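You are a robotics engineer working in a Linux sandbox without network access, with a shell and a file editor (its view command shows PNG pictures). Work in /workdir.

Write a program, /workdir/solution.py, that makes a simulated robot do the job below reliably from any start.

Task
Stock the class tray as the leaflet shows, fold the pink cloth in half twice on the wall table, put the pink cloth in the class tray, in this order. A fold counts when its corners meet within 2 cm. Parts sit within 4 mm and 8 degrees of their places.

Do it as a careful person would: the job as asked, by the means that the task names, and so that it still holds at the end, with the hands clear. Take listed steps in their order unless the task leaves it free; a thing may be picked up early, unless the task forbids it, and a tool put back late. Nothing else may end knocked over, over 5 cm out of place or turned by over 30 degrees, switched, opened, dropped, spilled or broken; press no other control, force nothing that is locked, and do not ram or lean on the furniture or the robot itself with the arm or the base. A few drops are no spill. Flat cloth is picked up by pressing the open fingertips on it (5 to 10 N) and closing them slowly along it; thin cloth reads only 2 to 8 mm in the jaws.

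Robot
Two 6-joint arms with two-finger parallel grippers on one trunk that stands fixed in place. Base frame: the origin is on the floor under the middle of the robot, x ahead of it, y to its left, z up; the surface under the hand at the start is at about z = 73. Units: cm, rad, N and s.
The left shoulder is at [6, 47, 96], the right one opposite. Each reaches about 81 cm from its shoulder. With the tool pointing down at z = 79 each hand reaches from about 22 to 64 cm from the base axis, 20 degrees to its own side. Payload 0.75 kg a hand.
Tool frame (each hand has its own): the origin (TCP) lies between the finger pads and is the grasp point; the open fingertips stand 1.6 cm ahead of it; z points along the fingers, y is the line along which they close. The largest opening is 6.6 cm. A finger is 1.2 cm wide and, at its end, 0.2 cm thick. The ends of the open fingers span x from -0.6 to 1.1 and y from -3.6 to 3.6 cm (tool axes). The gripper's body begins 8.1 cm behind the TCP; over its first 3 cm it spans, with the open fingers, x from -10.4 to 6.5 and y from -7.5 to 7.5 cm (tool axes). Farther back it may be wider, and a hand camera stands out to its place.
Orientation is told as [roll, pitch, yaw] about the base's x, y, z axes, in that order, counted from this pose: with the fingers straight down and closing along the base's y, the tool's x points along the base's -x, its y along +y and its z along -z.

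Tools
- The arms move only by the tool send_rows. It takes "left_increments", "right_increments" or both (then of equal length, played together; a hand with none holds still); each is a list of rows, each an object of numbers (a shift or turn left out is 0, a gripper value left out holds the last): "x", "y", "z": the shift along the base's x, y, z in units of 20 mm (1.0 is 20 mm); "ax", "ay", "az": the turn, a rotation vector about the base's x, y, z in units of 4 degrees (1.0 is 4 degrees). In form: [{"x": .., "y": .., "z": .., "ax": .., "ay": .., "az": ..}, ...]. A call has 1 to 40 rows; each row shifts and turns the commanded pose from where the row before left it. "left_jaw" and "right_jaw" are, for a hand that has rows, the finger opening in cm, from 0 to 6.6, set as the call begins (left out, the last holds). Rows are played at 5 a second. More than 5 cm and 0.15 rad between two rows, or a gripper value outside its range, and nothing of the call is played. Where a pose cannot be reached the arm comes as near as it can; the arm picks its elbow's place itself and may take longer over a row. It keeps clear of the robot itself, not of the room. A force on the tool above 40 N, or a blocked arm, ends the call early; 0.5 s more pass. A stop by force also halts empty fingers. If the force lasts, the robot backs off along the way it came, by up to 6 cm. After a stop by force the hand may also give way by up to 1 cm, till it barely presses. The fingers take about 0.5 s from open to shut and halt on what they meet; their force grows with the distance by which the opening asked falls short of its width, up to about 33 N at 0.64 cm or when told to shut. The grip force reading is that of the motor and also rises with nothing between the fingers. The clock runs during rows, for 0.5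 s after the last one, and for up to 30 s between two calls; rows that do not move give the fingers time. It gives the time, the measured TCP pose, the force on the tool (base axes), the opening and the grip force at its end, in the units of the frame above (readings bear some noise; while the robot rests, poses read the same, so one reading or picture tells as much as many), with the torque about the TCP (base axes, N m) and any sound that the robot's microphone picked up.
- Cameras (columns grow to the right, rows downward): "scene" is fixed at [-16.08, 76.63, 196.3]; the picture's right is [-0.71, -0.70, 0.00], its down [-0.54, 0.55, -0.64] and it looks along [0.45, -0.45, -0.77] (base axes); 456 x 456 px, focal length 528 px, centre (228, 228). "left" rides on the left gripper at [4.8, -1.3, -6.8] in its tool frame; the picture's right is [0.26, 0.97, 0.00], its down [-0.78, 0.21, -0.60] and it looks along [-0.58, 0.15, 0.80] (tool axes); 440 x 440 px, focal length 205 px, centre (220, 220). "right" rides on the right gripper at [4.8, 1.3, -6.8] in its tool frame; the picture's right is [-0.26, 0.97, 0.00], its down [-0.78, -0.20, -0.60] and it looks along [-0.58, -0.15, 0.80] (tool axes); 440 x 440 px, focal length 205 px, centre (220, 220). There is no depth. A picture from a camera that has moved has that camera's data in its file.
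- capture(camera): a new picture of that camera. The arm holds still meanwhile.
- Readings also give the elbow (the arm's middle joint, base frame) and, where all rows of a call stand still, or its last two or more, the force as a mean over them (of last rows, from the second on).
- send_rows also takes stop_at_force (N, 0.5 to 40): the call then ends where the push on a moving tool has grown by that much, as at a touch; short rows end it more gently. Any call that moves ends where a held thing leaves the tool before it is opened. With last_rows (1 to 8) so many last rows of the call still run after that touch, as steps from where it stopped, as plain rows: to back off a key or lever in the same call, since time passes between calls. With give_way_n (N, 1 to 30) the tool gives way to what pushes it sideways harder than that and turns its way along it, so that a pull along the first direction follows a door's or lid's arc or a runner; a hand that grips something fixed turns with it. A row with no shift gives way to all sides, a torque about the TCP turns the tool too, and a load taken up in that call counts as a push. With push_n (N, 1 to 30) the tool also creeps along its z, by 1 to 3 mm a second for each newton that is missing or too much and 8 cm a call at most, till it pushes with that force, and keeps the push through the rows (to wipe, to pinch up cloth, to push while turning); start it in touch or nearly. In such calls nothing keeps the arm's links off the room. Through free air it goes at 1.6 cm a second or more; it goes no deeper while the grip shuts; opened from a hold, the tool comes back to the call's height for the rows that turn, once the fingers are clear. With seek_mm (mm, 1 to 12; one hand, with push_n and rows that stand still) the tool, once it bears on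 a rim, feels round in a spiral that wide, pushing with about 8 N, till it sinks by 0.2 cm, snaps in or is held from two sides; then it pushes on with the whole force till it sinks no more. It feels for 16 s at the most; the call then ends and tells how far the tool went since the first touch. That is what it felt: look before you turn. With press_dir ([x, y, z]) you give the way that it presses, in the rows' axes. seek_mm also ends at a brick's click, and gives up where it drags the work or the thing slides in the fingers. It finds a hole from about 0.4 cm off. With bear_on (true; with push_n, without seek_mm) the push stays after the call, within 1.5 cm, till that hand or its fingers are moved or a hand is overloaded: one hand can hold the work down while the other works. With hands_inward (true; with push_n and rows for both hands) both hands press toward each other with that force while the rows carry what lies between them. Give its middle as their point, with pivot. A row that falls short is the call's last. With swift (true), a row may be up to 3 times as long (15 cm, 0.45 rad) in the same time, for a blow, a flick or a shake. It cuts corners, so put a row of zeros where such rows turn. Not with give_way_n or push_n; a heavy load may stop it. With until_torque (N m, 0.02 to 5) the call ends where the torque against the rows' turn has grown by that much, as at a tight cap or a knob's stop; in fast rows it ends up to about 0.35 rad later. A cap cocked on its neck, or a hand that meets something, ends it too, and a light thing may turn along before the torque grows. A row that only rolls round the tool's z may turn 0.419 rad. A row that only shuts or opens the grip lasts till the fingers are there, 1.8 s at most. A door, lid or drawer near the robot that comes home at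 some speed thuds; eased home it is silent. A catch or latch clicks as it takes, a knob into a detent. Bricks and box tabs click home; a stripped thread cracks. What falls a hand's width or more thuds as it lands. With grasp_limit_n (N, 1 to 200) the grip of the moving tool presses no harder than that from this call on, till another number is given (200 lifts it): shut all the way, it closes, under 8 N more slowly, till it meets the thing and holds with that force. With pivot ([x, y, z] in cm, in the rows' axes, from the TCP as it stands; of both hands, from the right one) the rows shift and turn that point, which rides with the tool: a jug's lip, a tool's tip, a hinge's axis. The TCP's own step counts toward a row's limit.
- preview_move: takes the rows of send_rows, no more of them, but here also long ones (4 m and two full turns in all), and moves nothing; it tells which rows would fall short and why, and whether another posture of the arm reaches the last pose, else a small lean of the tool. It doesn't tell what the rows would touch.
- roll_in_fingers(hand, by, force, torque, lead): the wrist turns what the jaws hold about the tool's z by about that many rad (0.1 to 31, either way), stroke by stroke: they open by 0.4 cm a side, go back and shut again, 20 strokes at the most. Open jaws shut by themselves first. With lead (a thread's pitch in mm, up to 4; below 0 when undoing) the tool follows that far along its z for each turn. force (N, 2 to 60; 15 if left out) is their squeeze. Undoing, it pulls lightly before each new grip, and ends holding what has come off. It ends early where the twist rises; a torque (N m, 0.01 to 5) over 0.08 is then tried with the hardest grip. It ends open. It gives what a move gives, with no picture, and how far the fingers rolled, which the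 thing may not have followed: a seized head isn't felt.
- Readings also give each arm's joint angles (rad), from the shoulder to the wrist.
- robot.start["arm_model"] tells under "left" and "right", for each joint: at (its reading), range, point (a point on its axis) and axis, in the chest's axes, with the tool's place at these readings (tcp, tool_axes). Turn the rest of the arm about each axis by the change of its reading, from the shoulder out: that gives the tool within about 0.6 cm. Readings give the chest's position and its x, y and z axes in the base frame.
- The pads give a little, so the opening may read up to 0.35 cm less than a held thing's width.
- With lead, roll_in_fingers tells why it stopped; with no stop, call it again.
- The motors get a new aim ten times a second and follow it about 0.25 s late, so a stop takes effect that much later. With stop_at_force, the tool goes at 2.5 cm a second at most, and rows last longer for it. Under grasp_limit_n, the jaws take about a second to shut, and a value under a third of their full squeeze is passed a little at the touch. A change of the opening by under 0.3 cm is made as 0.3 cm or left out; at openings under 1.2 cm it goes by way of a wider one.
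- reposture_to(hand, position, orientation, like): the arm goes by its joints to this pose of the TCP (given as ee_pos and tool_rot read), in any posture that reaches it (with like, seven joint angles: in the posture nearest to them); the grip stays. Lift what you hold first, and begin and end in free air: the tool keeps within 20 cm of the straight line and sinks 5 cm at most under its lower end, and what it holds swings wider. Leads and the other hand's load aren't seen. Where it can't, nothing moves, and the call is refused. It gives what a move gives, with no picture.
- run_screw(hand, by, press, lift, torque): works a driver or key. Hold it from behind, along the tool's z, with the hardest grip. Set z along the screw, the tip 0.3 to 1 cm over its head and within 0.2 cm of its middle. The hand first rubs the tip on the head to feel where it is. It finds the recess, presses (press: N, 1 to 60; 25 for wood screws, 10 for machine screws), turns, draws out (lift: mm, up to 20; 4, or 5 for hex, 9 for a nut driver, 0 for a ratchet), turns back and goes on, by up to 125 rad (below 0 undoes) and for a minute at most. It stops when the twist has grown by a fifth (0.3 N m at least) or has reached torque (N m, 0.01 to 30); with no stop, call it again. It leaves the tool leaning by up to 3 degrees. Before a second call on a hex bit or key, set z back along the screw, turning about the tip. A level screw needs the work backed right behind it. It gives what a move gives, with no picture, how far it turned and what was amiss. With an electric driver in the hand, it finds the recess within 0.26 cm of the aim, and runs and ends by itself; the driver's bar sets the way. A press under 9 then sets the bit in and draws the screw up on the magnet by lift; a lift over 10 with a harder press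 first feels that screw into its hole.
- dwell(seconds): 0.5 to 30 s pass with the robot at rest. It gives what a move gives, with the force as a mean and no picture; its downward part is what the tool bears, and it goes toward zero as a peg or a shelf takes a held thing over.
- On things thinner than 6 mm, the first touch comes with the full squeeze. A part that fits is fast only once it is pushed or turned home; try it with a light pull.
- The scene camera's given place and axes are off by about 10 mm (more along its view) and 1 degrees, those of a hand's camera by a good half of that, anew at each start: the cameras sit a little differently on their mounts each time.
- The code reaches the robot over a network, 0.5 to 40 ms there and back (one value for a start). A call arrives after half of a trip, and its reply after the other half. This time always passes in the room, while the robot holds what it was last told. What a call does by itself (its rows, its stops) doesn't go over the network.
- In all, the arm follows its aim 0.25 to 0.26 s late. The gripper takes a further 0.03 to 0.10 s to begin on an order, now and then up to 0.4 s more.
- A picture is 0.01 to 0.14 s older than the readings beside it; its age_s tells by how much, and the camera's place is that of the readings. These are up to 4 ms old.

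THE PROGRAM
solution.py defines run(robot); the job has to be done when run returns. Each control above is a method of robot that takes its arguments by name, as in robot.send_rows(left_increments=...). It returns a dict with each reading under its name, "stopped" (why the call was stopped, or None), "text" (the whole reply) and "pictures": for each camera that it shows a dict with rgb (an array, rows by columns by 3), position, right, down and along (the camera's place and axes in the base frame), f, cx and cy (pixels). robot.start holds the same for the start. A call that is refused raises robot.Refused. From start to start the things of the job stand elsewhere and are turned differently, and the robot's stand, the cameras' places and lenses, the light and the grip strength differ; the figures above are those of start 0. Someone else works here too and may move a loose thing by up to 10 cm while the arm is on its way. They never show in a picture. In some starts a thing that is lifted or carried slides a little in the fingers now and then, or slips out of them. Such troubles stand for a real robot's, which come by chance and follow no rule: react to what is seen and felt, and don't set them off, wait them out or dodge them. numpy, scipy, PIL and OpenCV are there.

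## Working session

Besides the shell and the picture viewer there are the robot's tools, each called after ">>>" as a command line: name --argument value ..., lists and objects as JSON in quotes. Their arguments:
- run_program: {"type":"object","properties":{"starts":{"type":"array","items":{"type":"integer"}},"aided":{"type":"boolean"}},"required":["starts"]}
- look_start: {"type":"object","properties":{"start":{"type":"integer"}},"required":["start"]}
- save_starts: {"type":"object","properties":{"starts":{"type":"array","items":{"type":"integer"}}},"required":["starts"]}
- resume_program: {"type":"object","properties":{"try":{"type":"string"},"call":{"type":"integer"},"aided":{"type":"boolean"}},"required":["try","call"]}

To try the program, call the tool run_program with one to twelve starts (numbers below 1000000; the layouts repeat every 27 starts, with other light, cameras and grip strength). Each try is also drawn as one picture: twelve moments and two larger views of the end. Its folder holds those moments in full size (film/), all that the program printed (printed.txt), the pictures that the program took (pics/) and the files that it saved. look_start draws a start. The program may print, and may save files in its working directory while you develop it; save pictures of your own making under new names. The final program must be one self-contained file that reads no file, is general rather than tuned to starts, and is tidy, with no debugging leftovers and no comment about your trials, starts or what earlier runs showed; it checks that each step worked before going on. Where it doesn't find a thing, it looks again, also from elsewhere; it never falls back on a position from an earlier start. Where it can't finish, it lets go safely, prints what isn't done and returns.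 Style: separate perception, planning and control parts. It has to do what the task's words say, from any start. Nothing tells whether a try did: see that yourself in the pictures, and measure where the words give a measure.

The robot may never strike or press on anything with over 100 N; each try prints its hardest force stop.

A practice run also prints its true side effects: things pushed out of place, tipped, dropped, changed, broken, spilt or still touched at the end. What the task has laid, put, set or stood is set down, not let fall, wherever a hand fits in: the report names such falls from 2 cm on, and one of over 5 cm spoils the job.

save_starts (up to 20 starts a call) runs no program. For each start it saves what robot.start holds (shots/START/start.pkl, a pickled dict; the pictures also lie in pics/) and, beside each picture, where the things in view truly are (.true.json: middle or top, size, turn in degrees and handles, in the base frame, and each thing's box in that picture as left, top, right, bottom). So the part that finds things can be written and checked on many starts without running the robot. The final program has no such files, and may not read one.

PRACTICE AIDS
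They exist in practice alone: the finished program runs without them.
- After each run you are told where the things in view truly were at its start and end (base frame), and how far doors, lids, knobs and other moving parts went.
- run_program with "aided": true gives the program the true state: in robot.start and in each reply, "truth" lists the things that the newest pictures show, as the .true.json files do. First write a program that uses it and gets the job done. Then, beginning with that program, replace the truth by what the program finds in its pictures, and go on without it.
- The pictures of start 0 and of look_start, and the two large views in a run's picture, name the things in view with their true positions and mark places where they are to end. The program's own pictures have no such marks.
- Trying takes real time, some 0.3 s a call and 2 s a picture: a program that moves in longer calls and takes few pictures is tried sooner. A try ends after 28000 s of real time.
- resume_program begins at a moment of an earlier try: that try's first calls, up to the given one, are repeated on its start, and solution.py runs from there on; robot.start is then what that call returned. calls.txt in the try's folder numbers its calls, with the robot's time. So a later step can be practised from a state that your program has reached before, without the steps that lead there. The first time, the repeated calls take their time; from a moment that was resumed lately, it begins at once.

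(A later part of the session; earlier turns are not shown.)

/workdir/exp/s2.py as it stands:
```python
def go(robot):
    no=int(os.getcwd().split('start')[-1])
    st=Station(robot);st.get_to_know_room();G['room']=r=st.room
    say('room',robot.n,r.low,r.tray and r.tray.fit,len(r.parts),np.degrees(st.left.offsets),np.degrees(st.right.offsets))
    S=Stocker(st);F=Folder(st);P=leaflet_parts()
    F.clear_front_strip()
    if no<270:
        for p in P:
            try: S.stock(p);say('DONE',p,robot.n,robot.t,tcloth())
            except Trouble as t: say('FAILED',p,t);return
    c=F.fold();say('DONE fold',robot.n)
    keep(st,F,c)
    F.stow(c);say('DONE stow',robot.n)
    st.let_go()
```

View /workdir/v/m.png

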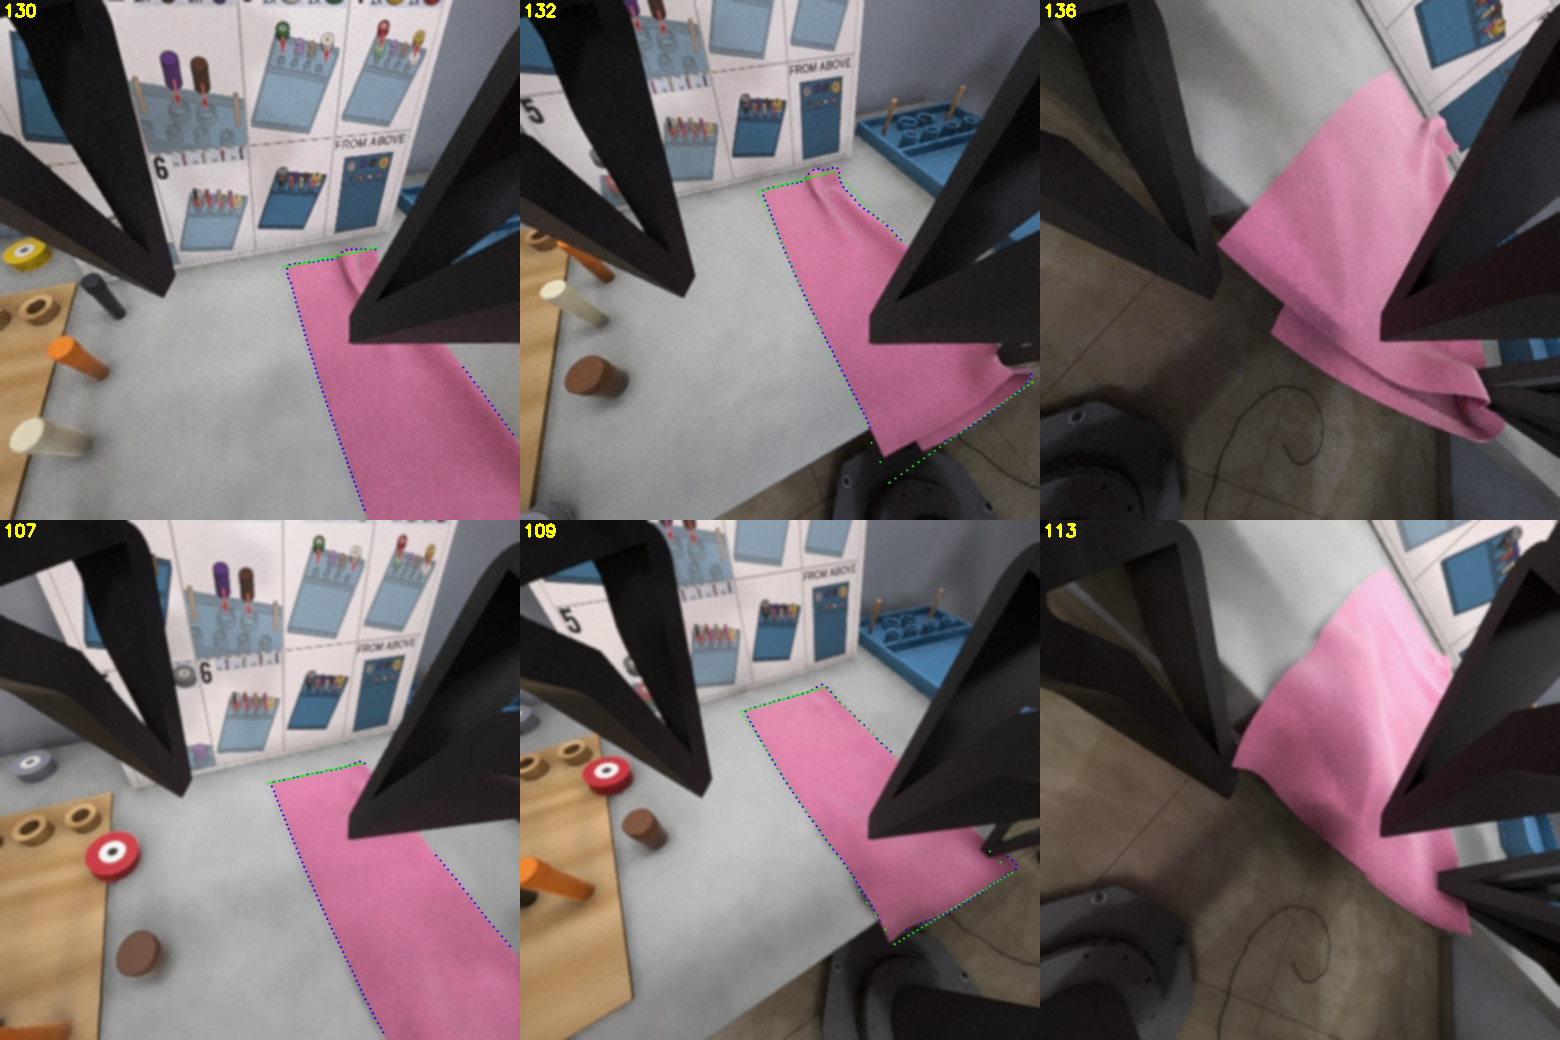

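```bash
cd /workdir && wc -l src/*.py exp/dbg.py exp/s2.py && cat src/a_head.py src/b_view.py
```

```text
   218 src/a_head.py
   168 src/b_view.py
   128 src/c_cloth.py
   316 src/d_parts.py
   196 src/e_room.py
   246 src/h_plan.py
   138 src/i_fold.py
   240 src/m_arm.py
   168 src/p_job.py
   258 src/q_stock.py
   224 src/r_fold.py
    74 exp/dbg.py
    14 exp/s2.py
  2388 total
"""Stock the class tray as the leaflet shows, fold the pink cloth twice and lay it in the tray.

Units are cm and rad in the robot's base frame. The file has five parts: geometry, perception,
planning, control and the job itself.
"""
from collections import namedtuple
from contextlib import suppress
from copy import copy
from dataclasses import dataclass, field, replace
from functools import lru_cache
from itertools import product
from math import acos, atan2, ceil, cos, degrees, hypot, pi, radians, sin

import cv2
import numpy as np
from numpy.linalg import norm
from scipy.ndimage import map_coordinates
from scipy.optimize import least_squares, linear_sum_assignment
from scipy.spatial.transform import Rotation

TABLE_Z = 73.0
UP = np.array([0.0, 0.0, 1.0])
PAD = np.array([0.29, 0.0, 0.9])  # the middle of the finger pads in the tool's frame
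TIP = np.array([0.29, 0.0, 1.6])  # the point between the fingertips


class Trouble(Exception):
    """A step did not work."""


# ======================================================================================
# Geometry
# ======================================================================================

def rot(vector):
    return cv2.Rodrigues(np.asarray(vector, float))[0]


def rot_vector(matrix):
    return Rotation.from_matrix(matrix).as_rotvec()


def rot_y(angle):
    return np.array([[cos(angle), 0, sin(angle)], [0, 1, 0], [-sin(angle), 0, cos(angle)]])


def rot_z(angle):
    return np.array([[cos(angle), -sin(angle), 0], [sin(angle), cos(angle), 0], [0, 0, 1]])


def unit(vectors):
    return vectors / np.maximum(norm(vectors, axis=-1, keepdims=True), 1e-9)


def wrap(angle):
    return (angle + pi) % (2 * pi) - pi


def heading(angle):
    return np.array([cos(angle), sin(angle), 0.0])


def bearing(vector):
    return atan2(vector[1], vector[0])


def angle_between(a, b):
    return acos(np.clip(unit(a) @ unit(b), -1, 1))


class Pose:
    """A place p with axes R (columns). `a @ b` chains poses, `a(points)` maps points."""

    def __init__(self, p, R=np.eye(3)):
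        self.p, self.R = np.array(p, float), np.array(R, float)

    def __matmul__(self, other):
        return Pose(self(other.p), self.R @ other.R)

    def __call__(self, points):
        return np.asarray(points, float) @ self.R.T + self.p

    def local(self, points):
        return (np.asarray(points, float) - self.p) @ self.R

    def inverse(self):
        return Pose(-self.p @ self.R, self.R.T)

    def shifted(self, shift):
        return Pose(self.p + shift, self.R)

    def turned(self, vector, about=None):
        about = self.p if about is None else about
        turn = rot(vector)
        return Pose(about + turn @ (self.p - about), turn @ self.R)

    def toward(self, other, share):
        turn = rot(rot_vector(other.R @ self.R.T) * share)
        return Pose(self.p + (other.p - self.p) * share, turn @ self.R)

    def gap(self, other):
        return norm(other.p - self.p), norm(rot_vector(other.R @ self.R.T))


def tool_axes(azimuth, lean=0.0, roll=0.0):
    """Fingers down, leaning outward by `lean` toward `azimuth` and rolled about themselves."""
    return rot_z(azimuth) @ rot_y(pi - lean) @ rot_z(-roll)


class Kinematics:
    """One arm: waist, shoulder, elbow and a three-joint wrist."""

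    UPPER_ARM, FOREARM, HAND = (5.955, 30.0), 30.0, 19.97
    LOW = np.array([-3.0, -1.78, 0.06, -3.0, -1.8, -3.0])
    HIGH = np.array([3.0, 1.2, 3.07, 3.0, 2.16, 3.0])

    def __init__(self, side):
        self.sign = 1 if side == "right" else -1
        self.shoulder = np.array([6.0, -47.0 * self.sign, 96.0])

    def joints(self, q):
        """The elbow, the wrist and the tool's pose."""
        upper = rot_z(self.sign * q[0]) @ rot_y(q[1])
        lower = upper @ rot_y(q[2])
        hand = lower @ rot_z(self.sign * q[3]) @ rot_y(q[4]) @ rot_z(self.sign * q[5])
        elbow = self.shoulder + upper @ [self.UPPER_ARM[0], 0, self.UPPER_ARM[1]]
        wrist = elbow + lower[:, 2] * self.FOREARM
        return elbow, wrist, Pose(wrist + hand[:, 2] * self.HAND, hand)

    def forward(self, q):
        return self.joints(q)[2]

    def wrist_range(self, pose):
        return norm(pose.p - self.HAND * pose.R[:, 2] - self.shoulder)

    def inverse(self, pose, near=None):
        """The elbow-up joint angles of a pose; beyond reach, those of the stretched arm."""
        w = pose.p - self.HAND * pose.R[:, 2] - self.shoulder
        upper, bend = hypot(*self.UPPER_ARM), atan2(*self.UPPER_ARM)
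        span = np.clip(norm(w), 5.0, upper + self.FOREARM - 1e-3)
        inner = acos((upper ** 2 + span ** 2 - self.FOREARM ** 2) / (2 * upper * span))
        q1 = atan2(hypot(w[0], w[1]), w[2]) - inner - bend
        q2 = acos((span ** 2 - upper ** 2 - self.FOREARM ** 2) / (2 * upper * self.FOREARM)) + bend
        m = (rot_z(bearing(w)) @ rot_y(q1 + q2)).T @ pose.R
        q3, q4, q5 = atan2(m[1, 2], m[0, 2]), acos(np.clip(m[2, 2], -1, 1)), atan2(m[2, 1], -m[2, 0])
        signs = np.array([self.sign, 1, 1, self.sign, 1, self.sign])
        both = signs * wrap(np.array([[bearing(w), q1, q2, q3, q4, q5],
                                      [bearing(w), q1, q2, q3 + pi, -q4, q5 + pi]]))
        if near is None:
            return both[0]
        return both[np.argmin(norm(both - near, axis=1))]

    def nudge(self, q, point, target, joints):
        """Small turns of three joints that bring a point of the tool to a target; if these can't, the first three."""
        here, turns = self.forward(q)(point), np.zeros(6)
        levers = np.array([(self.forward(q + 1e-4 * joint)(point) - here) / 1e-4 for joint in np.eye(6)])
        if np.linalg.svd(levers[joints])[1][-1] < 6:
            joints = [0, 1, 2]
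        for _ in range(2):
            turns[joints] += np.linalg.lstsq(levers[joints].T, target - self.forward(q + turns)(point), rcond=0.03)[0]
        return turns

    def reaches(self, pose, spare=1.0):
        q = self.inverse(pose)
        within = (q > self.LOW).all() and (q < self.HIGH).all()
        return within and self.wrist_range(pose) < hypot(*self.UPPER_ARM) + self.FOREARM - spare

    def weight_torques(self, q):
        """Rough torques (N m) of the arm's own weight about the shoulder and the elbow."""
        elbow, wrist, tool = self.joints(q)
        out = heading(self.sign * q[0])
        masses = ((0.7 * elbow + 0.3 * self.shoulder, 0.8), (0.35 * elbow + 0.65 * wrist, 0.73),
                  (0.55 * wrist + 0.45 * tool.p, 0.72))
        return np.array([sum(0.0981 * m * (p - joint) @ out for p, m in masses[first:])
                         for first, joint in enumerate((self.shoulder, elbow))])


class Box:
    def __init__(self, pose, low, high):
        self.pose = Pose(pose((np.array(low) + high) / 2), pose.R)
        self.half = (np.array(high) - low) / 2
        self.centre, self.size = self.pose.p, norm(self.half)

    def distance(self, points):
        beyond = abs(self.pose.local(points)) - self.half
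        return norm(np.maximum(beyond, 0), axis=-1) + np.minimum(beyond.max(-1), 0)


class Cylinder:
    def __init__(self, base, axis, radius, low, high, bore=-9.0):
        self.centre, self.axis, self.half = base + axis * (low + high) / 2, axis, (high - low) / 2
        self.radius, self.bore, self.size = radius, bore, hypot(radius, self.half)

    def distance(self, points):
        offsets = points - self.centre
        along = offsets @ self.axis
        off_axis = np.sqrt(np.maximum((offsets ** 2).sum(-1) - along ** 2, 0))
        side, end = np.maximum(off_axis - self.radius, self.bore - off_axis), abs(along) - self.half
        return np.hypot(np.maximum(side, 0), np.maximum(end, 0)) + np.minimum(np.maximum(side, end), 0)


def circle(count):
    angles = np.arange(count) * 2 * pi / count
    return np.c_[np.cos(angles), np.sin(angles), np.zeros(count)]


def across(axis):
    """Two directions square to the axis and to each other."""
    first = unit(np.cross(axis, [1, 0, 0] if abs(axis[0]) < 0.7 else [0, 1, 0]))
    return np.array([first, np.cross(axis, first)])


def inset(points, corners):
    """How far points lie inside the anticlockwise corners."""
    inward = np.cross(UP, unit(np.roll(corners, -1, 0) - corners))
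    return ((points[:, None] - corners) * inward).sum(2).min(1)


# ======================================================================================
# Perception: pictures, edges and the hand cameras
# ======================================================================================

class View:
    """A picture with the camera's pose (axes: right, down, along) and the pixels that can be used."""

    def __init__(self, picture, gains=1.0):
        self.rgb = cv2.GaussianBlur(picture["rgb"].astype(np.float32), (0, 0), 0.7) * np.float32(gains)
        self.camera = Pose(picture["position"], np.c_[picture["right"], picture["down"], picture["along"]])
        self.f = picture["f"]
        self.centre = np.array([picture["cx"], picture["cy"]]) - 0.5
        self.free = np.zeros(self.rgb.shape[:2], np.uint8)
        self.free[3:-3, 3:-3] = 1
        self.q = self.tool = None

    def project(self, points):
        local = self.camera.local(points)
        return local[..., :2] / np.maximum(local[..., 2:], 0.05) * self.f + self.centre

    def rays(self, pixels):
        flat = (np.asarray(pixels, float) - self.centre) / self.f
        return np.concatenate([flat, np.ones_like(flat[..., :1])], -1) @ self.camera.R.T

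    def on_level(self, pixels, z):
        rays = self.rays(pixels)
        return self.camera.p + rays * ((z - self.camera.p[2]) / np.minimum(rays[..., 2:], -0.02))

    def sample(self, pixels, image=None, method=cv2.INTER_LINEAR):
        image = self.rgb if image is None else image
        grid = np.clip(pixels, -9, 999).astype(np.float32)
        if grid.size == 0:
            return np.zeros(grid.shape[:-1] + image.shape[2:], image.dtype)
        values = cv2.remap(image, grid.reshape(-1, grid.shape[-2], 2), None, method, borderMode=cv2.BORDER_REPLICATE)
        return values.reshape(grid.shape[:-1] + image.shape[2:])

    def sees(self, pixels):
        return self.sample(pixels, self.free, cv2.INTER_NEAREST) > 0

    def hide(self, points):
        """Leave out the pixels within the outline of these points."""
        if self.camera.local(points)[:, 2].min() > 0.5:
            cv2.fillConvexPoly(self.free, cv2.convexHull(self.project(points).astype(np.int32)), 0)

    def without(self, parts):
        view = copy(self)
        view.free = self.free.copy()
        for part in parts:
            view.hide(part.hull(0.25))
        return view

    def normals(self, points, tangents, toward):
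        """Pixels of edge points and the edges' normals in the picture, on the side of `toward`."""
        pixels = self.project(points)
        along = unit(self.project(points + 0.01 * tangents) - pixels)
        normals = np.c_[-along[:, 1], along[:, 0]]
        side = ((self.project(points + 0.01 * toward) - pixels) * normals).sum(1, keepdims=True)
        return pixels, np.where(side < 0, -normals, normals)

    def profiles(self, pixels, normals, reach, image=None):
        """The picture along each normal, at half-pixel steps from -reach - 1 to reach + 1."""
        steps = np.arange(-reach - 1, reach + 1.01, 0.5)
        line = pixels[:, None] + normals[:, None] * steps[:, None]
        beside = (normals[:, ::-1] * [-1, 1])[:, None]
        return sum(self.sample(line + k * beside, image) for k in (-1, 0, 1)) / 3

    def slopes(self, points, normals):
        """How many pixels each point moves along its normal for each cm that it shifts."""
        local = self.camera.local(points)
        depth = np.maximum(local[:, 2:], 0.5)
        inward = -(normals * local[:, :2]).sum(1, keepdims=True) / depth
        return np.c_[normals, inward] * self.f / depth @ self.camera.R.T


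def rises(profiles):
    return profiles[:, 2:] - profiles[:, :-2]


def peaks(scores, spread=None):
    """Offset (pixels) and height of the peak in each row of scores; `spread` favours near ones."""
    steps = (np.arange(scores.shape[1]) - (scores.shape[1] - 1) / 2) / 2
    weighted = scores if spread is None else scores * np.exp(-0.5 * (steps / spread) ** 2)
    best = np.argmax(weighted[:, 1:-1], 1) + 1
    before, at, after = (scores[np.arange(len(best)), best + k] for k in (-1, 0, 1))
    between = np.clip(0.5 * (before - after) / np.minimum(before - 2 * at + after, -1e-6), -1, 1)
    return steps[best] + 0.5 * between, at


def robust_step(slopes, misses, weights, scale, stiffness, pull):
    """The parameter step that explains the misses, with outliers damped and a spring toward `pull`."""
    step, spring = np.zeros(slopes.shape[1]), np.diag(np.square(stiffness))
    for width in (4 * scale, 2 * scale, scale, scale):
        w = weights / (1 + ((misses - slopes @ step) / width) ** 2)
        step = np.linalg.solve(slopes.T @ (slopes * w[:, None]) + spring, slopes.T @ (w * misses) + spring @ pull)
    return step


def chroma(rgb):
    """Log ratios of red and of blue to green; they change little with the light's strength."""
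    logs = np.log(rgb + np.float32(6))
    return logs[..., 0] - logs[..., 1], logs[..., 2] - logs[..., 1]


class HandCamera:
    """Knows where one hand's camera truly sits, from the sight of its own fingers."""

    FAR_EDGE, NEAR_EDGE = np.array([-0.352, 0.094, -1.0]), np.array([0.21, 0.413, -1.0])

    def __init__(self, kinematics):
        self.kinematics = kinematics
        self.told = self.mount = None
        self.gains = np.ones(3)

    @staticmethod
    def tip_corners(side, width):
        return (np.array([-0.192, side * (width / 2 + 0.01), 1.615]),
                np.array([0.775, side * (width / 2 + 0.01), 1.605]),
                np.array([0.775, side * (width / 2 + 0.236), 1.605]))

    def finger_edges(self, width):
        edges = []
        for side in (1, -1):
            far, inner, outer = self.tip_corners(side, width)
            far_edge, near_edge = self.FAR_EDGE * [1, side, 1], self.NEAR_EDGE * [1, side, 1]
            edges += [(far + t * far_edge, far_edge, [-1, 0, 0]) for t in np.linspace(0.3, 4.5, 12)]
            edges += [(outer + t * near_edge, near_edge, [1, 0, 0]) for t in np.linspace(0.3, 2.0, 8)]
            edges += [(far + t * (inner - far), inner - far, [0, 0, 1]) for t in np.linspace(0.25, 0.75, 4)]
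        return [np.array(column, float) for column in zip(*edges)]

    def find_mount(self, pictures, tools, width):
        """Fit the mount to the outline of the open fingers in pictures taken at the read tool poses."""
        views = [View(picture) for picture in pictures]
        mounts = [tool.inverse() @ view.camera for tool, view in zip(tools, views)]
        self.told = Pose(np.mean([m.p for m in mounts], 0), Rotation.from_matrix([m.R for m in mounts]).mean().as_matrix())
        view = views[0]
        brightness = np.median([v.rgb.mean(2) for v in views], 0).astype(np.float32)
        points, tangents, outward = self.finger_edges(width)
        error = np.zeros(6)
        for reach in (30, 30, 20, 12, 7, 4, 2, 2):
            view.camera = Pose(self.told.p + error[:3], rot(error[3:]) @ self.told.R)
            pixels, normals = view.normals(points, tangents, outward)
            misses, strength = peaks(rises(view.profiles(pixels, normals, reach, brightness)))
            slopes = -view.slopes(points, normals)
            slopes = np.c_[slopes, np.cross(points - view.camera.p, slopes)]
            weights = np.clip((strength - 5) / 15, 0, 1) * view.sees(pixels)
            error += robust_step(slopes, misses, weights, max(0.3, reach / 3), [0.5] * 3 + [60] * 3, -error)
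        self.mount = Pose(self.told.p + error[:3], rot(error[3:]) @ self.told.R)
        return np.median(abs(misses)) < 0.6

    def view(self, picture, q, offsets, width):
        view = View(picture, self.gains)
        view.q = self.kinematics.inverse(view.camera @ self.told.inverse(), q)
        self.place(view, offsets)
        hidden = np.zeros_like(view.free)
        for side in (1, -1):
            far, inner, outer = self.tip_corners(side, width)
            flip = np.array([1, side, 1])
            bulge = outer + flip * np.array([[0.9, 1.8, -4.2], [1.3, 3.6, -4.6], [1.2, 5.5, -5.5], [-1.5, 5.5, -8.0]])
            outline = np.vstack([far, inner, outer, far + 9.5 * flip * self.FAR_EDGE, inner + [1.0, 0, -5.0], bulge])
            cv2.fillConvexPoly(hidden, cv2.convexHull(view.project(view.tool(outline)).astype(np.int32)), 1)
        view.free &= 1 - cv2.dilate(hidden, np.ones((7, 7), np.uint8))
        return view

    def place(self, view, offsets):
        view.tool = self.kinematics.forward(view.q + offsets)
        view.camera = view.tool @ self.mount
```

```bash
cd /workdir && cat src/c_cloth.py src/e_room.py
```

```text
# ======================================================================================
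# Perception: the cloth, and the arms' joint offsets from its edges
# ======================================================================================

CLOTH_Z = TABLE_Z + 0.12


def cloth_mask(view, least=1500):
    red, blue = chroma(view.rgb)
    pink = (red > 0.28) & (red < 1.15) & (blue > 0.02) & (blue < red * 0.85) & (view.rgb[..., 0] > 55)
    mask = cv2.morphologyEx(pink.astype(np.uint8), cv2.MORPH_OPEN, np.ones((3, 3)))
    _, labels, stats, _ = cv2.connectedComponentsWithStats(mask)
    return (mask & (stats[:, cv2.CC_STAT_AREA] >= least)[labels]).astype(np.uint8)


def cloth_outline(view):
    """Pixels on the cloth's outline, with the outward normals."""
    pixels, normals = [np.zeros((0, 2))], [np.zeros((0, 2))]
    for contour in cv2.findContours(cloth_mask(view), cv2.RETR_EXTERNAL, cv2.CHAIN_APPROX_NONE)[0]:
        line = contour[:, 0].astype(float)
        along = unit(np.roll(line, -5, 0) - np.roll(line, 5, 0))
        pixels.append(line[::4])
        normals.append((along[:, ::-1] * [-1, 1])[::4])
    pixels, normals = np.vstack(pixels), np.vstack(normals)
    seen = view.sees(pixels) & view.sees(pixels + 4 * normals)
    pixels, normals = pixels[seen], normals[seen]
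    if not len(pixels):
        return pixels, normals
    profiles = view.profiles(pixels, normals, 3)
    offsets, strength = peaks(rises(profiles[..., 1] - profiles[..., 0]))
    clean = (strength > 5) & (profiles[:, -1].mean(1) > 0.4 * profiles[:, 0].mean(1))
    return (pixels + normals * offsets[:, None])[clean], normals[clean]


def table_gains(views):
    """Colour gains that make the table top round the cloth neutral."""
    colours = []
    for view in views:
        pixels, normals = cloth_outline(view)
        colours.append(view.sample(pixels + 5 * normals))
    colours = np.vstack(colours)
    return 1 / np.median(colours / colours.mean(1, keepdims=True), 0)


def find_offsets(camera, views):
    """The joint offsets that make the open cloth's four edges agree in all views, and its corners."""
    outlines = [cloth_outline(view) for view in views]
    points = [view.on_level(pixels, CLOTH_Z) for view, (pixels, _) in zip(views, outlines)]
    tangents = [unit(view.on_level(pixels + normals[:, ::-1] * [-1, 1], CLOTH_Z) - p)
                for view, (pixels, normals), p in zip(views, outlines, points)]
    facing = np.concatenate([np.arctan2(t[:, 0], -t[:, 1]) for t in tangents])
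    if len(facing) < 200:
        raise Trouble("the cloth is not in sight")
    yaw = np.angle(np.exp(4j * facing).sum()) / 4
    sides = np.round((facing - yaw) / (pi / 2)).astype(int) % 4
    usable = np.cos(4 * (facing - yaw)) > 0.3
    if min(np.bincount(sides[usable], minlength=4)) < 10:
        raise Trouble("an edge of the cloth is not in sight")
    points = np.vstack(points)
    middle = np.median(points, 0)
    ranges = np.concatenate([norm(v.on_level(o[0], CLOTH_Z) - v.camera.p, axis=1) for v, o in zip(views, outlines)])
    angles = yaw + np.arange(4) * pi / 2
    spans = [np.median((points[usable & (sides == k)] - middle) @ heading(angles[k])) for k in range(4)]

    def misses(x):
        for view in views:
            camera.place(view, x[:6])
        flat = np.vstack([view.on_level(pixels, CLOTH_Z) for view, (pixels, _) in zip(views, outlines)]) - middle
        across = flat[:, 0] * np.cos(x[6:10])[sides] + flat[:, 1] * np.sin(x[6:10])[sides] - x[10:][sides]
        return (across * views[0].f / ranges)[usable]

    x = np.r_[np.zeros(6), angles, spans]
    stiffness = np.r_[200, 60, 60, 60, 60, 20, np.full(4, 1.0), np.full(4, 0.01)]
    start = x.copy()
    for scale in (12, 6, 3, 1.5, 0.8, 0.8):
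        now = misses(x)
        slopes = np.stack([(misses(x + 1e-4 * e) - now) / 1e-4 for e in np.eye(14)], 1)
        x += robust_step(slopes, -now, np.ones(len(now)), scale, stiffness, start - x)
    spread = np.median(abs(misses(x)))
    lines = np.c_[np.cos(x[6:10]), np.sin(x[6:10])]
    corners = [np.r_[np.linalg.solve(lines[[k - 1, k]], x[10:][[k - 1, k]]), 0] + middle for k in range(4)]
    return x[:6], np.array(corners), spread


def waist_offsets(shoulders, corners):
    """The turn of each arm about its waist that makes both see the cloth in the same place."""
    swing = [np.cross(UP, c - shoulder)[:, :2].ravel() for shoulder, c in zip(shoulders, corners)]
    apart = (corners[1] - corners[0])[:, :2].ravel()
    return np.linalg.lstsq(np.c_[swing[0], -swing[1]], apart, rcond=None)[0]


def edge_points(views):
    """Points on the cloth's outline on the table, with their outward directions."""
    points, facing = [], []
    for view in views:
        pixels, normals = cloth_outline(view)
        flat = view.on_level(pixels, CLOTH_Z)
        along = unit(view.on_level(pixels + normals[:, ::-1] * [-1, 1], CLOTH_Z) - flat)
        points.append(flat)
        facing.append(np.cross(UP, along))
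    return np.vstack(points), np.vstack(facing)


def find_cloth(views, beyond=0.0):
    """The corners, anticlockwise from the near right one, from the outline beyond this x; not a number where an edge is not seen."""
    points, facing = edge_points(views)
    points, facing = points[points[:, 0] > beyond], facing[points[:, 0] > beyond]
    lines = np.full((4, 3), np.nan)
    yaw = np.angle(np.exp(4j * np.arctan2(facing[:, 1], facing[:, 0])).sum()) / 4
    for k in range(4):
        normal = heading(yaw + pi + k * pi / 2)
        along, side = np.cross(UP, normal), points[facing @ normal > 0.87]
        if len(side) >= 6:
            middle = np.median(side, 0)
            shift, slope = robust_step(np.c_[np.ones(len(side)), (side - middle) @ along], (side - middle) @ normal,
                                       np.ones(len(side)), 0.15, [0.01, 3.0], np.zeros(2))
            normal = normal - slope * along
            lines[k] = normal[0], normal[1], -normal @ middle - shift
    meetings = np.cross(lines, np.roll(lines, -1, 0))
    return np.c_[meetings[:, :2] / meetings[:, 2:], np.full(4, CLOTH_Z)]


def cloth_size(corners):
    """Its depth and its width."""
    sides = norm(np.roll(corners, -1, 0) - corners, axis=1)
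    return (sides[:2] + sides[2:]) / 2


# ======================================================================================
# Perception: table, board, leaflet and tray
# ======================================================================================

TABLE_DEPTH, TABLE_WIDTH = 47.5, 100.0
BOARD_TOP, LEAFLET_WIDTH = 0.6, 42.0


def find_table(views):
    """The near right and far left corners of the table top, from its front, back and left edges."""
    top = TopView(views, (18, 8), (90, 76), TABLE_Z)
    steps = [abs(np.gradient(top.tones, axis=axis)).sum(2) * (cv2.erode(top.count.astype(np.uint8), None) > 0)
             for axis in (0, 1)]
    depth = round(TABLE_DEPTH / top.CELL)
    lines = np.sqrt(np.percentile(steps[0][:, :170], 35, axis=1))
    front = np.argmax(lines[:-depth] + lines[depth:])
    left = 130 + np.argmax(np.percentile(steps[1][front:front + depth, 130:], 15, axis=0))
    corner = top.points[front, left]
    return corner - [0, TABLE_WIDTH, 0], corner + [TABLE_DEPTH, 0, 0]


def find_rectangle(top, mask, size, yaws):
    """The pose of a rectangle that covers most of the mask, and the share of it that does."""
    best = (0.0, None)
    half = int(hypot(*size) / 2 / top.CELL) + 1
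    cells = np.stack(np.meshgrid(*[np.arange(-half, half + 1) * top.CELL] * 2, indexing="ij"), -1)
    for yaw in yaws:
        kernel = (abs(cells @ rot_z(yaw)[:2, :2]) < np.array(size) / 2).all(2).astype(np.float32)
        cover = cv2.filter2D(mask.astype(np.float32), -1, kernel / kernel.sum(), borderType=cv2.BORDER_CONSTANT)
        if cover.max() > best[0]:
            middle = top.points[cover > cover.max() - 0.002].mean(0)
            best = (cover.max(), Pose([middle[0], middle[1], TABLE_Z], rot_z(yaw)))
    return best[::-1]


class Board:
    """The wooden board with four rings at one end."""

    SIZE = (31.0, 19.0)
    RINGS = np.array([(11.6, v, 0.0) for v in (-6.9, -2.3, 2.3, 6.9)])

    def __init__(self, pose):
        self.pose = pose

    def solids(self):
        length, width = np.array(self.SIZE) / 2
        return ([Box(self.pose, (-length, -width, -2), (length, width, BOARD_TOP))]
                + [Cylinder(ring, UP, 1.6, 0, 2.2) for ring in self.pose(self.RINGS)])


def find_board(views, low, high):
    top = TopView(views, low + [0, TABLE_WIDTH / 2, 0], high, TABLE_Z + BOARD_TOP)
    wood = (top.tones[..., 1] > 0.1) & (top.tones[..., 1] < 0.5) & (top.tones[..., 2] < -0.2)
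    pose, cover = find_rectangle(top, wood, Board.SIZE, np.radians(np.arange(-20, 21, 1.5)))
    if cover < 0.5:
        return None
    ends = [pose, pose.turned(pi * UP)]
    holes = [np.concatenate([view.sample(view.project(end(Board.RINGS + 2.0 * UP))).mean(1) for view in views]) for end in ends]
    return Board(ends[np.argmin(np.median(holes, 1))])


def find_leaflet(views, low, high):
    """A box round the leaning leaflet, from the line where its warm white sheet meets the table."""
    top = TopView(views, (high[0] - 22, low[1]), high, TABLE_Z)
    bright, red, blue = np.moveaxis(top.tones, -1, 0)
    paper = np.where((abs(red - 0.05) < 0.1) & (abs(blue) < 0.1) & (top.count > 0), bright + 3 * red, -9)
    foot = np.clip((np.roll(paper, -3, 0) - bright - 3 * np.clip(red, 0, 0.02)) / 0.2, 0, 1)
    foot[-20:] = 0
    pose, cover = find_rectangle(top, foot, (0.5, LEAFLET_WIDTH), np.radians(np.arange(-10, 10.1, 0.5)))
    if cover < 0.3:
        return None
    half = LEAFLET_WIDTH / 2 + 1.0
    return Box(Pose(pose.p, pose.R @ rot_y(radians(15))), (-0.4, -half, 0), (12, half, 32))


class Tray:
    """The class tray; its axes are: toward the rack, left, up."""

    LENGTH, WIDTH, FLOOR, RIM = 17.5, 11.45, 0.5, 2.05
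    DIVIDER, COMPARTMENT = (5.48, 6.11, 2.22), -5.75
    PEGS, PEG_RADIUS, PEG_TOP = np.array([(13.54, 7.8, 0.0), (13.54, -7.8, 0.0)]), 0.41, 6.47
    CUPS = ([(np.array([14.03, v, 0]), 1.33, 1.72, 1.83) for v in (2.19, -2.19)]
            + [(np.array([8.26, v, 0]), 0.82, 1.21, 2.76) for v in (6.9, 2.3, -2.3, -6.9)])
    BRIGHT, BLUE, WOOD, ANY = range(4)

    def __init__(self, pose, fit=0.0):
        self.pose, self.fit = pose, fit

    def solids(self):
        u, v, pose = self.LENGTH, self.WIDTH, self.pose
        return ([Box(pose, (-u, -v, -2), (u, v, self.FLOOR)),
                 Box(pose, (self.DIVIDER[0], -v, 0), (self.DIVIDER[1], v, self.DIVIDER[2]))]
                + [Box(pose, (-u, side - 0.25, 0), (u, side + 0.25, self.RIM)) for side in (0.25 - v, v - 0.25)]
                + [Box(pose, (end - 0.25, -v, 0), (end + 0.25, v, self.RIM)) for end in (0.25 - u, u - 0.25)]
                + [Cylinder(pose(peg), pose.R[:, 2], self.PEG_RADIUS, 0, self.PEG_TOP) for peg in self.PEGS]
                + [Cylinder(pose(cup), pose.R[:, 2], outer, 0, top, inner) for cup, inner, outer, top in self.CUPS])

    def edges(self, eye, stock):
        """Visible edge points of tray and stock in the tray's frame: tangents, and which measure rises toward which side."""
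        edges = []

        def add(points, tangents, toward, facing, measure):
            shown = (unit(eye - points) * facing).sum(1) > 0.1
            edges.append([np.broadcast_to(c, points.shape)[shown] for c in (points, tangents, toward)]
                         + [np.full(shown.sum(), measure)])

        def wall(normal, distance, half, top, outer):
            along = np.cross(UP, normal)
            line = distance * normal + np.arange(0.4 - half, half, 0.8)[:, None] * along
            add(line + top * UP, along, -normal, normal, self.BRIGHT)
            if outer:
                add(line + top * UP, along, -normal, -normal, self.BLUE)
                add(line, along, UP, normal, self.BLUE)
            else:
                add(line + self.FLOOR * UP, along, normal, normal, self.BRIGHT)

        for normal, distance, half in zip(circle(4), (self.LENGTH, self.WIDTH) * 2, (self.WIDTH, self.LENGTH) * 2):
            wall(normal, distance, half, self.RIM, True)
            wall(-normal, 0.5 - distance, half - 0.5, self.RIM, False)
        wall(heading(pi), -self.DIVIDER[0], self.WIDTH - 0.5, self.DIVIDER[2], False)
        wall(heading(0), self.DIVIDER[1], self.WIDTH - 0.5, self.DIVIDER[2], False)
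        spokes = circle(24)
        for cup, inner, outer, top in self.CUPS:
            for radius, facing in ((outer, spokes), (inner, -spokes)):
                add(cup + radius * spokes + top * UP, np.cross(UP, spokes), -facing, facing, self.BRIGHT)
                if top < 2:
                    add(cup + radius * spokes + self.FLOOR * UP, np.cross(UP, spokes), facing, facing, self.BRIGHT)
        for peg in self.PEGS:
            toward = unit((eye - peg) * [1, 1, 0])
            for side in (np.cross(UP, toward), np.cross(toward, UP)):
                add(peg + self.PEG_RADIUS * side + np.linspace(1, 6.0, 16)[:, None] * UP, UP, -side, toward, self.WOOD)
        solids = Tray(Pose([0, 0, 0])).solids()
        for part in stock:
            part = replace(part, centre=part.place + part.kind.half * UP, axis=UP)
            points, tangents, outward, swelling = part_outline(part, eye)
            firm = ~swelling.any(1)
            add(points[firm], tangents[firm], outward[firm], unit(eye - points[firm]), self.ANY)
            solids += part.solids()
        points, tangents, toward, measures = (np.concatenate(column) for column in zip(*edges))
        sight = points[:, None] + unit(eye - points)[:, None] * (0.25 * 1.12 ** np.arange(36))[:, None]
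        clear = np.min([solid.distance(sight) for solid in solids], (0, 2)) > -0.02
        return points[clear], tangents[clear], toward[clear], measures[clear]


def fit_tray(tray, stock, view, reaches):
    """The tray moved onto its edges in one view; it may tilt, which takes up the camera's own error."""
    bright = view.rgb.mean(2)
    level = cv2.GaussianBlur(bright, (0, 0), 3)
    blue = (view.rgb[..., 2] - view.rgb[..., 0]) / (level + 20)
    image = np.dstack([bright / (level + 10), blue, -blue])
    pose, total = tray.pose, np.zeros(6)
    for k, reach in enumerate(reaches):
        if k % 3 == 0:
            local, tangents, toward, measures = tray.edges(pose.local(view.camera.p), stock)
        points = pose(local)
        pixels, normals = view.normals(points, tangents @ pose.R.T, toward @ pose.R.T)
        seen = view.sees(pixels) & (view.camera.local(points)[:, 2] > 2)
        if seen.sum() < 35:
            return Tray(tray.pose)
        points, pixels, normals, measure = points[seen], pixels[seen], normals[seen], measures[seen]
        colours = view.profiles(pixels, normals, reach)
        steepness = norm(rises(colours), axis=2) / (colours.mean((1, 2))[:, None] + 30)
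        scores = np.dstack([rises(view.profiles(pixels, normals, reach, image)), steepness])
        misses, strength = peaks(scores[np.arange(len(measure)), :, measure], reach)
        weights = np.clip((strength - 0.02) / 0.08, 0, 1) * np.where((reach > 7) & (measure % 3 == 0), 0.1, 1)
        slopes = view.slopes(points, normals)
        slopes = np.c_[slopes, np.cross(points - tray.pose.p, slopes)]
        step = robust_step(slopes, misses, weights, max(0.4, reach / 4), [0.3, 0.3, 3, 60, 60, 5], -total)
        total += step
        pose = Pose(tray.pose.p + total[:3], rot(total[3:]) @ tray.pose.R)
    return Tray(pose, np.mean((abs(misses - slopes @ step) < 0.7) & (weights > 0.3)))


def find_tray(views, stock, low, high):
    top = TopView(views, low, high - [0, 30, 0], TABLE_Z + 1.3)
    blue = (top.tones[..., 1] < -0.3) & (top.tones[..., 2] > 0.05)
    pose, cover = find_rectangle(top, blue, (2 * Tray.LENGTH, 2 * Tray.WIDTH), np.radians(np.arange(-90, 90, 3)))
    if cover < 0.5:
        return None
    view = max(views, key=lambda v: v.sees(v.project(pose(14 * circle(24)))).sum())
    tray = max((fit_tray(Tray(end), stock, view, (14, 10, 8, 6, 4, 3, 2, 2)) for end in (pose, pose.turned(pi * UP))),
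               key=lambda t: t.fit)
    return tray if tray.fit > 0.3 else None


def flat_spots(views, corners):
    """Points well inside the open cloth, each with a measure of how creased the cloth is round it."""
    top = TopView(views, corners.min(0), corners.max(0), CLOTH_Z)
    bright = top.tones[..., 0]
    creases = abs(cv2.GaussianBlur(bright, (0, 0), 2) - cv2.GaussianBlur(bright, (0, 0), 8))
    creases = cv2.blur(creases, (25, 25))[::5, ::5].ravel()
    points = top.points[::5, ::5].reshape(-1, 3)
    inside = inset(points, corners) > 3.5
    return points[inside], creases[inside]
```

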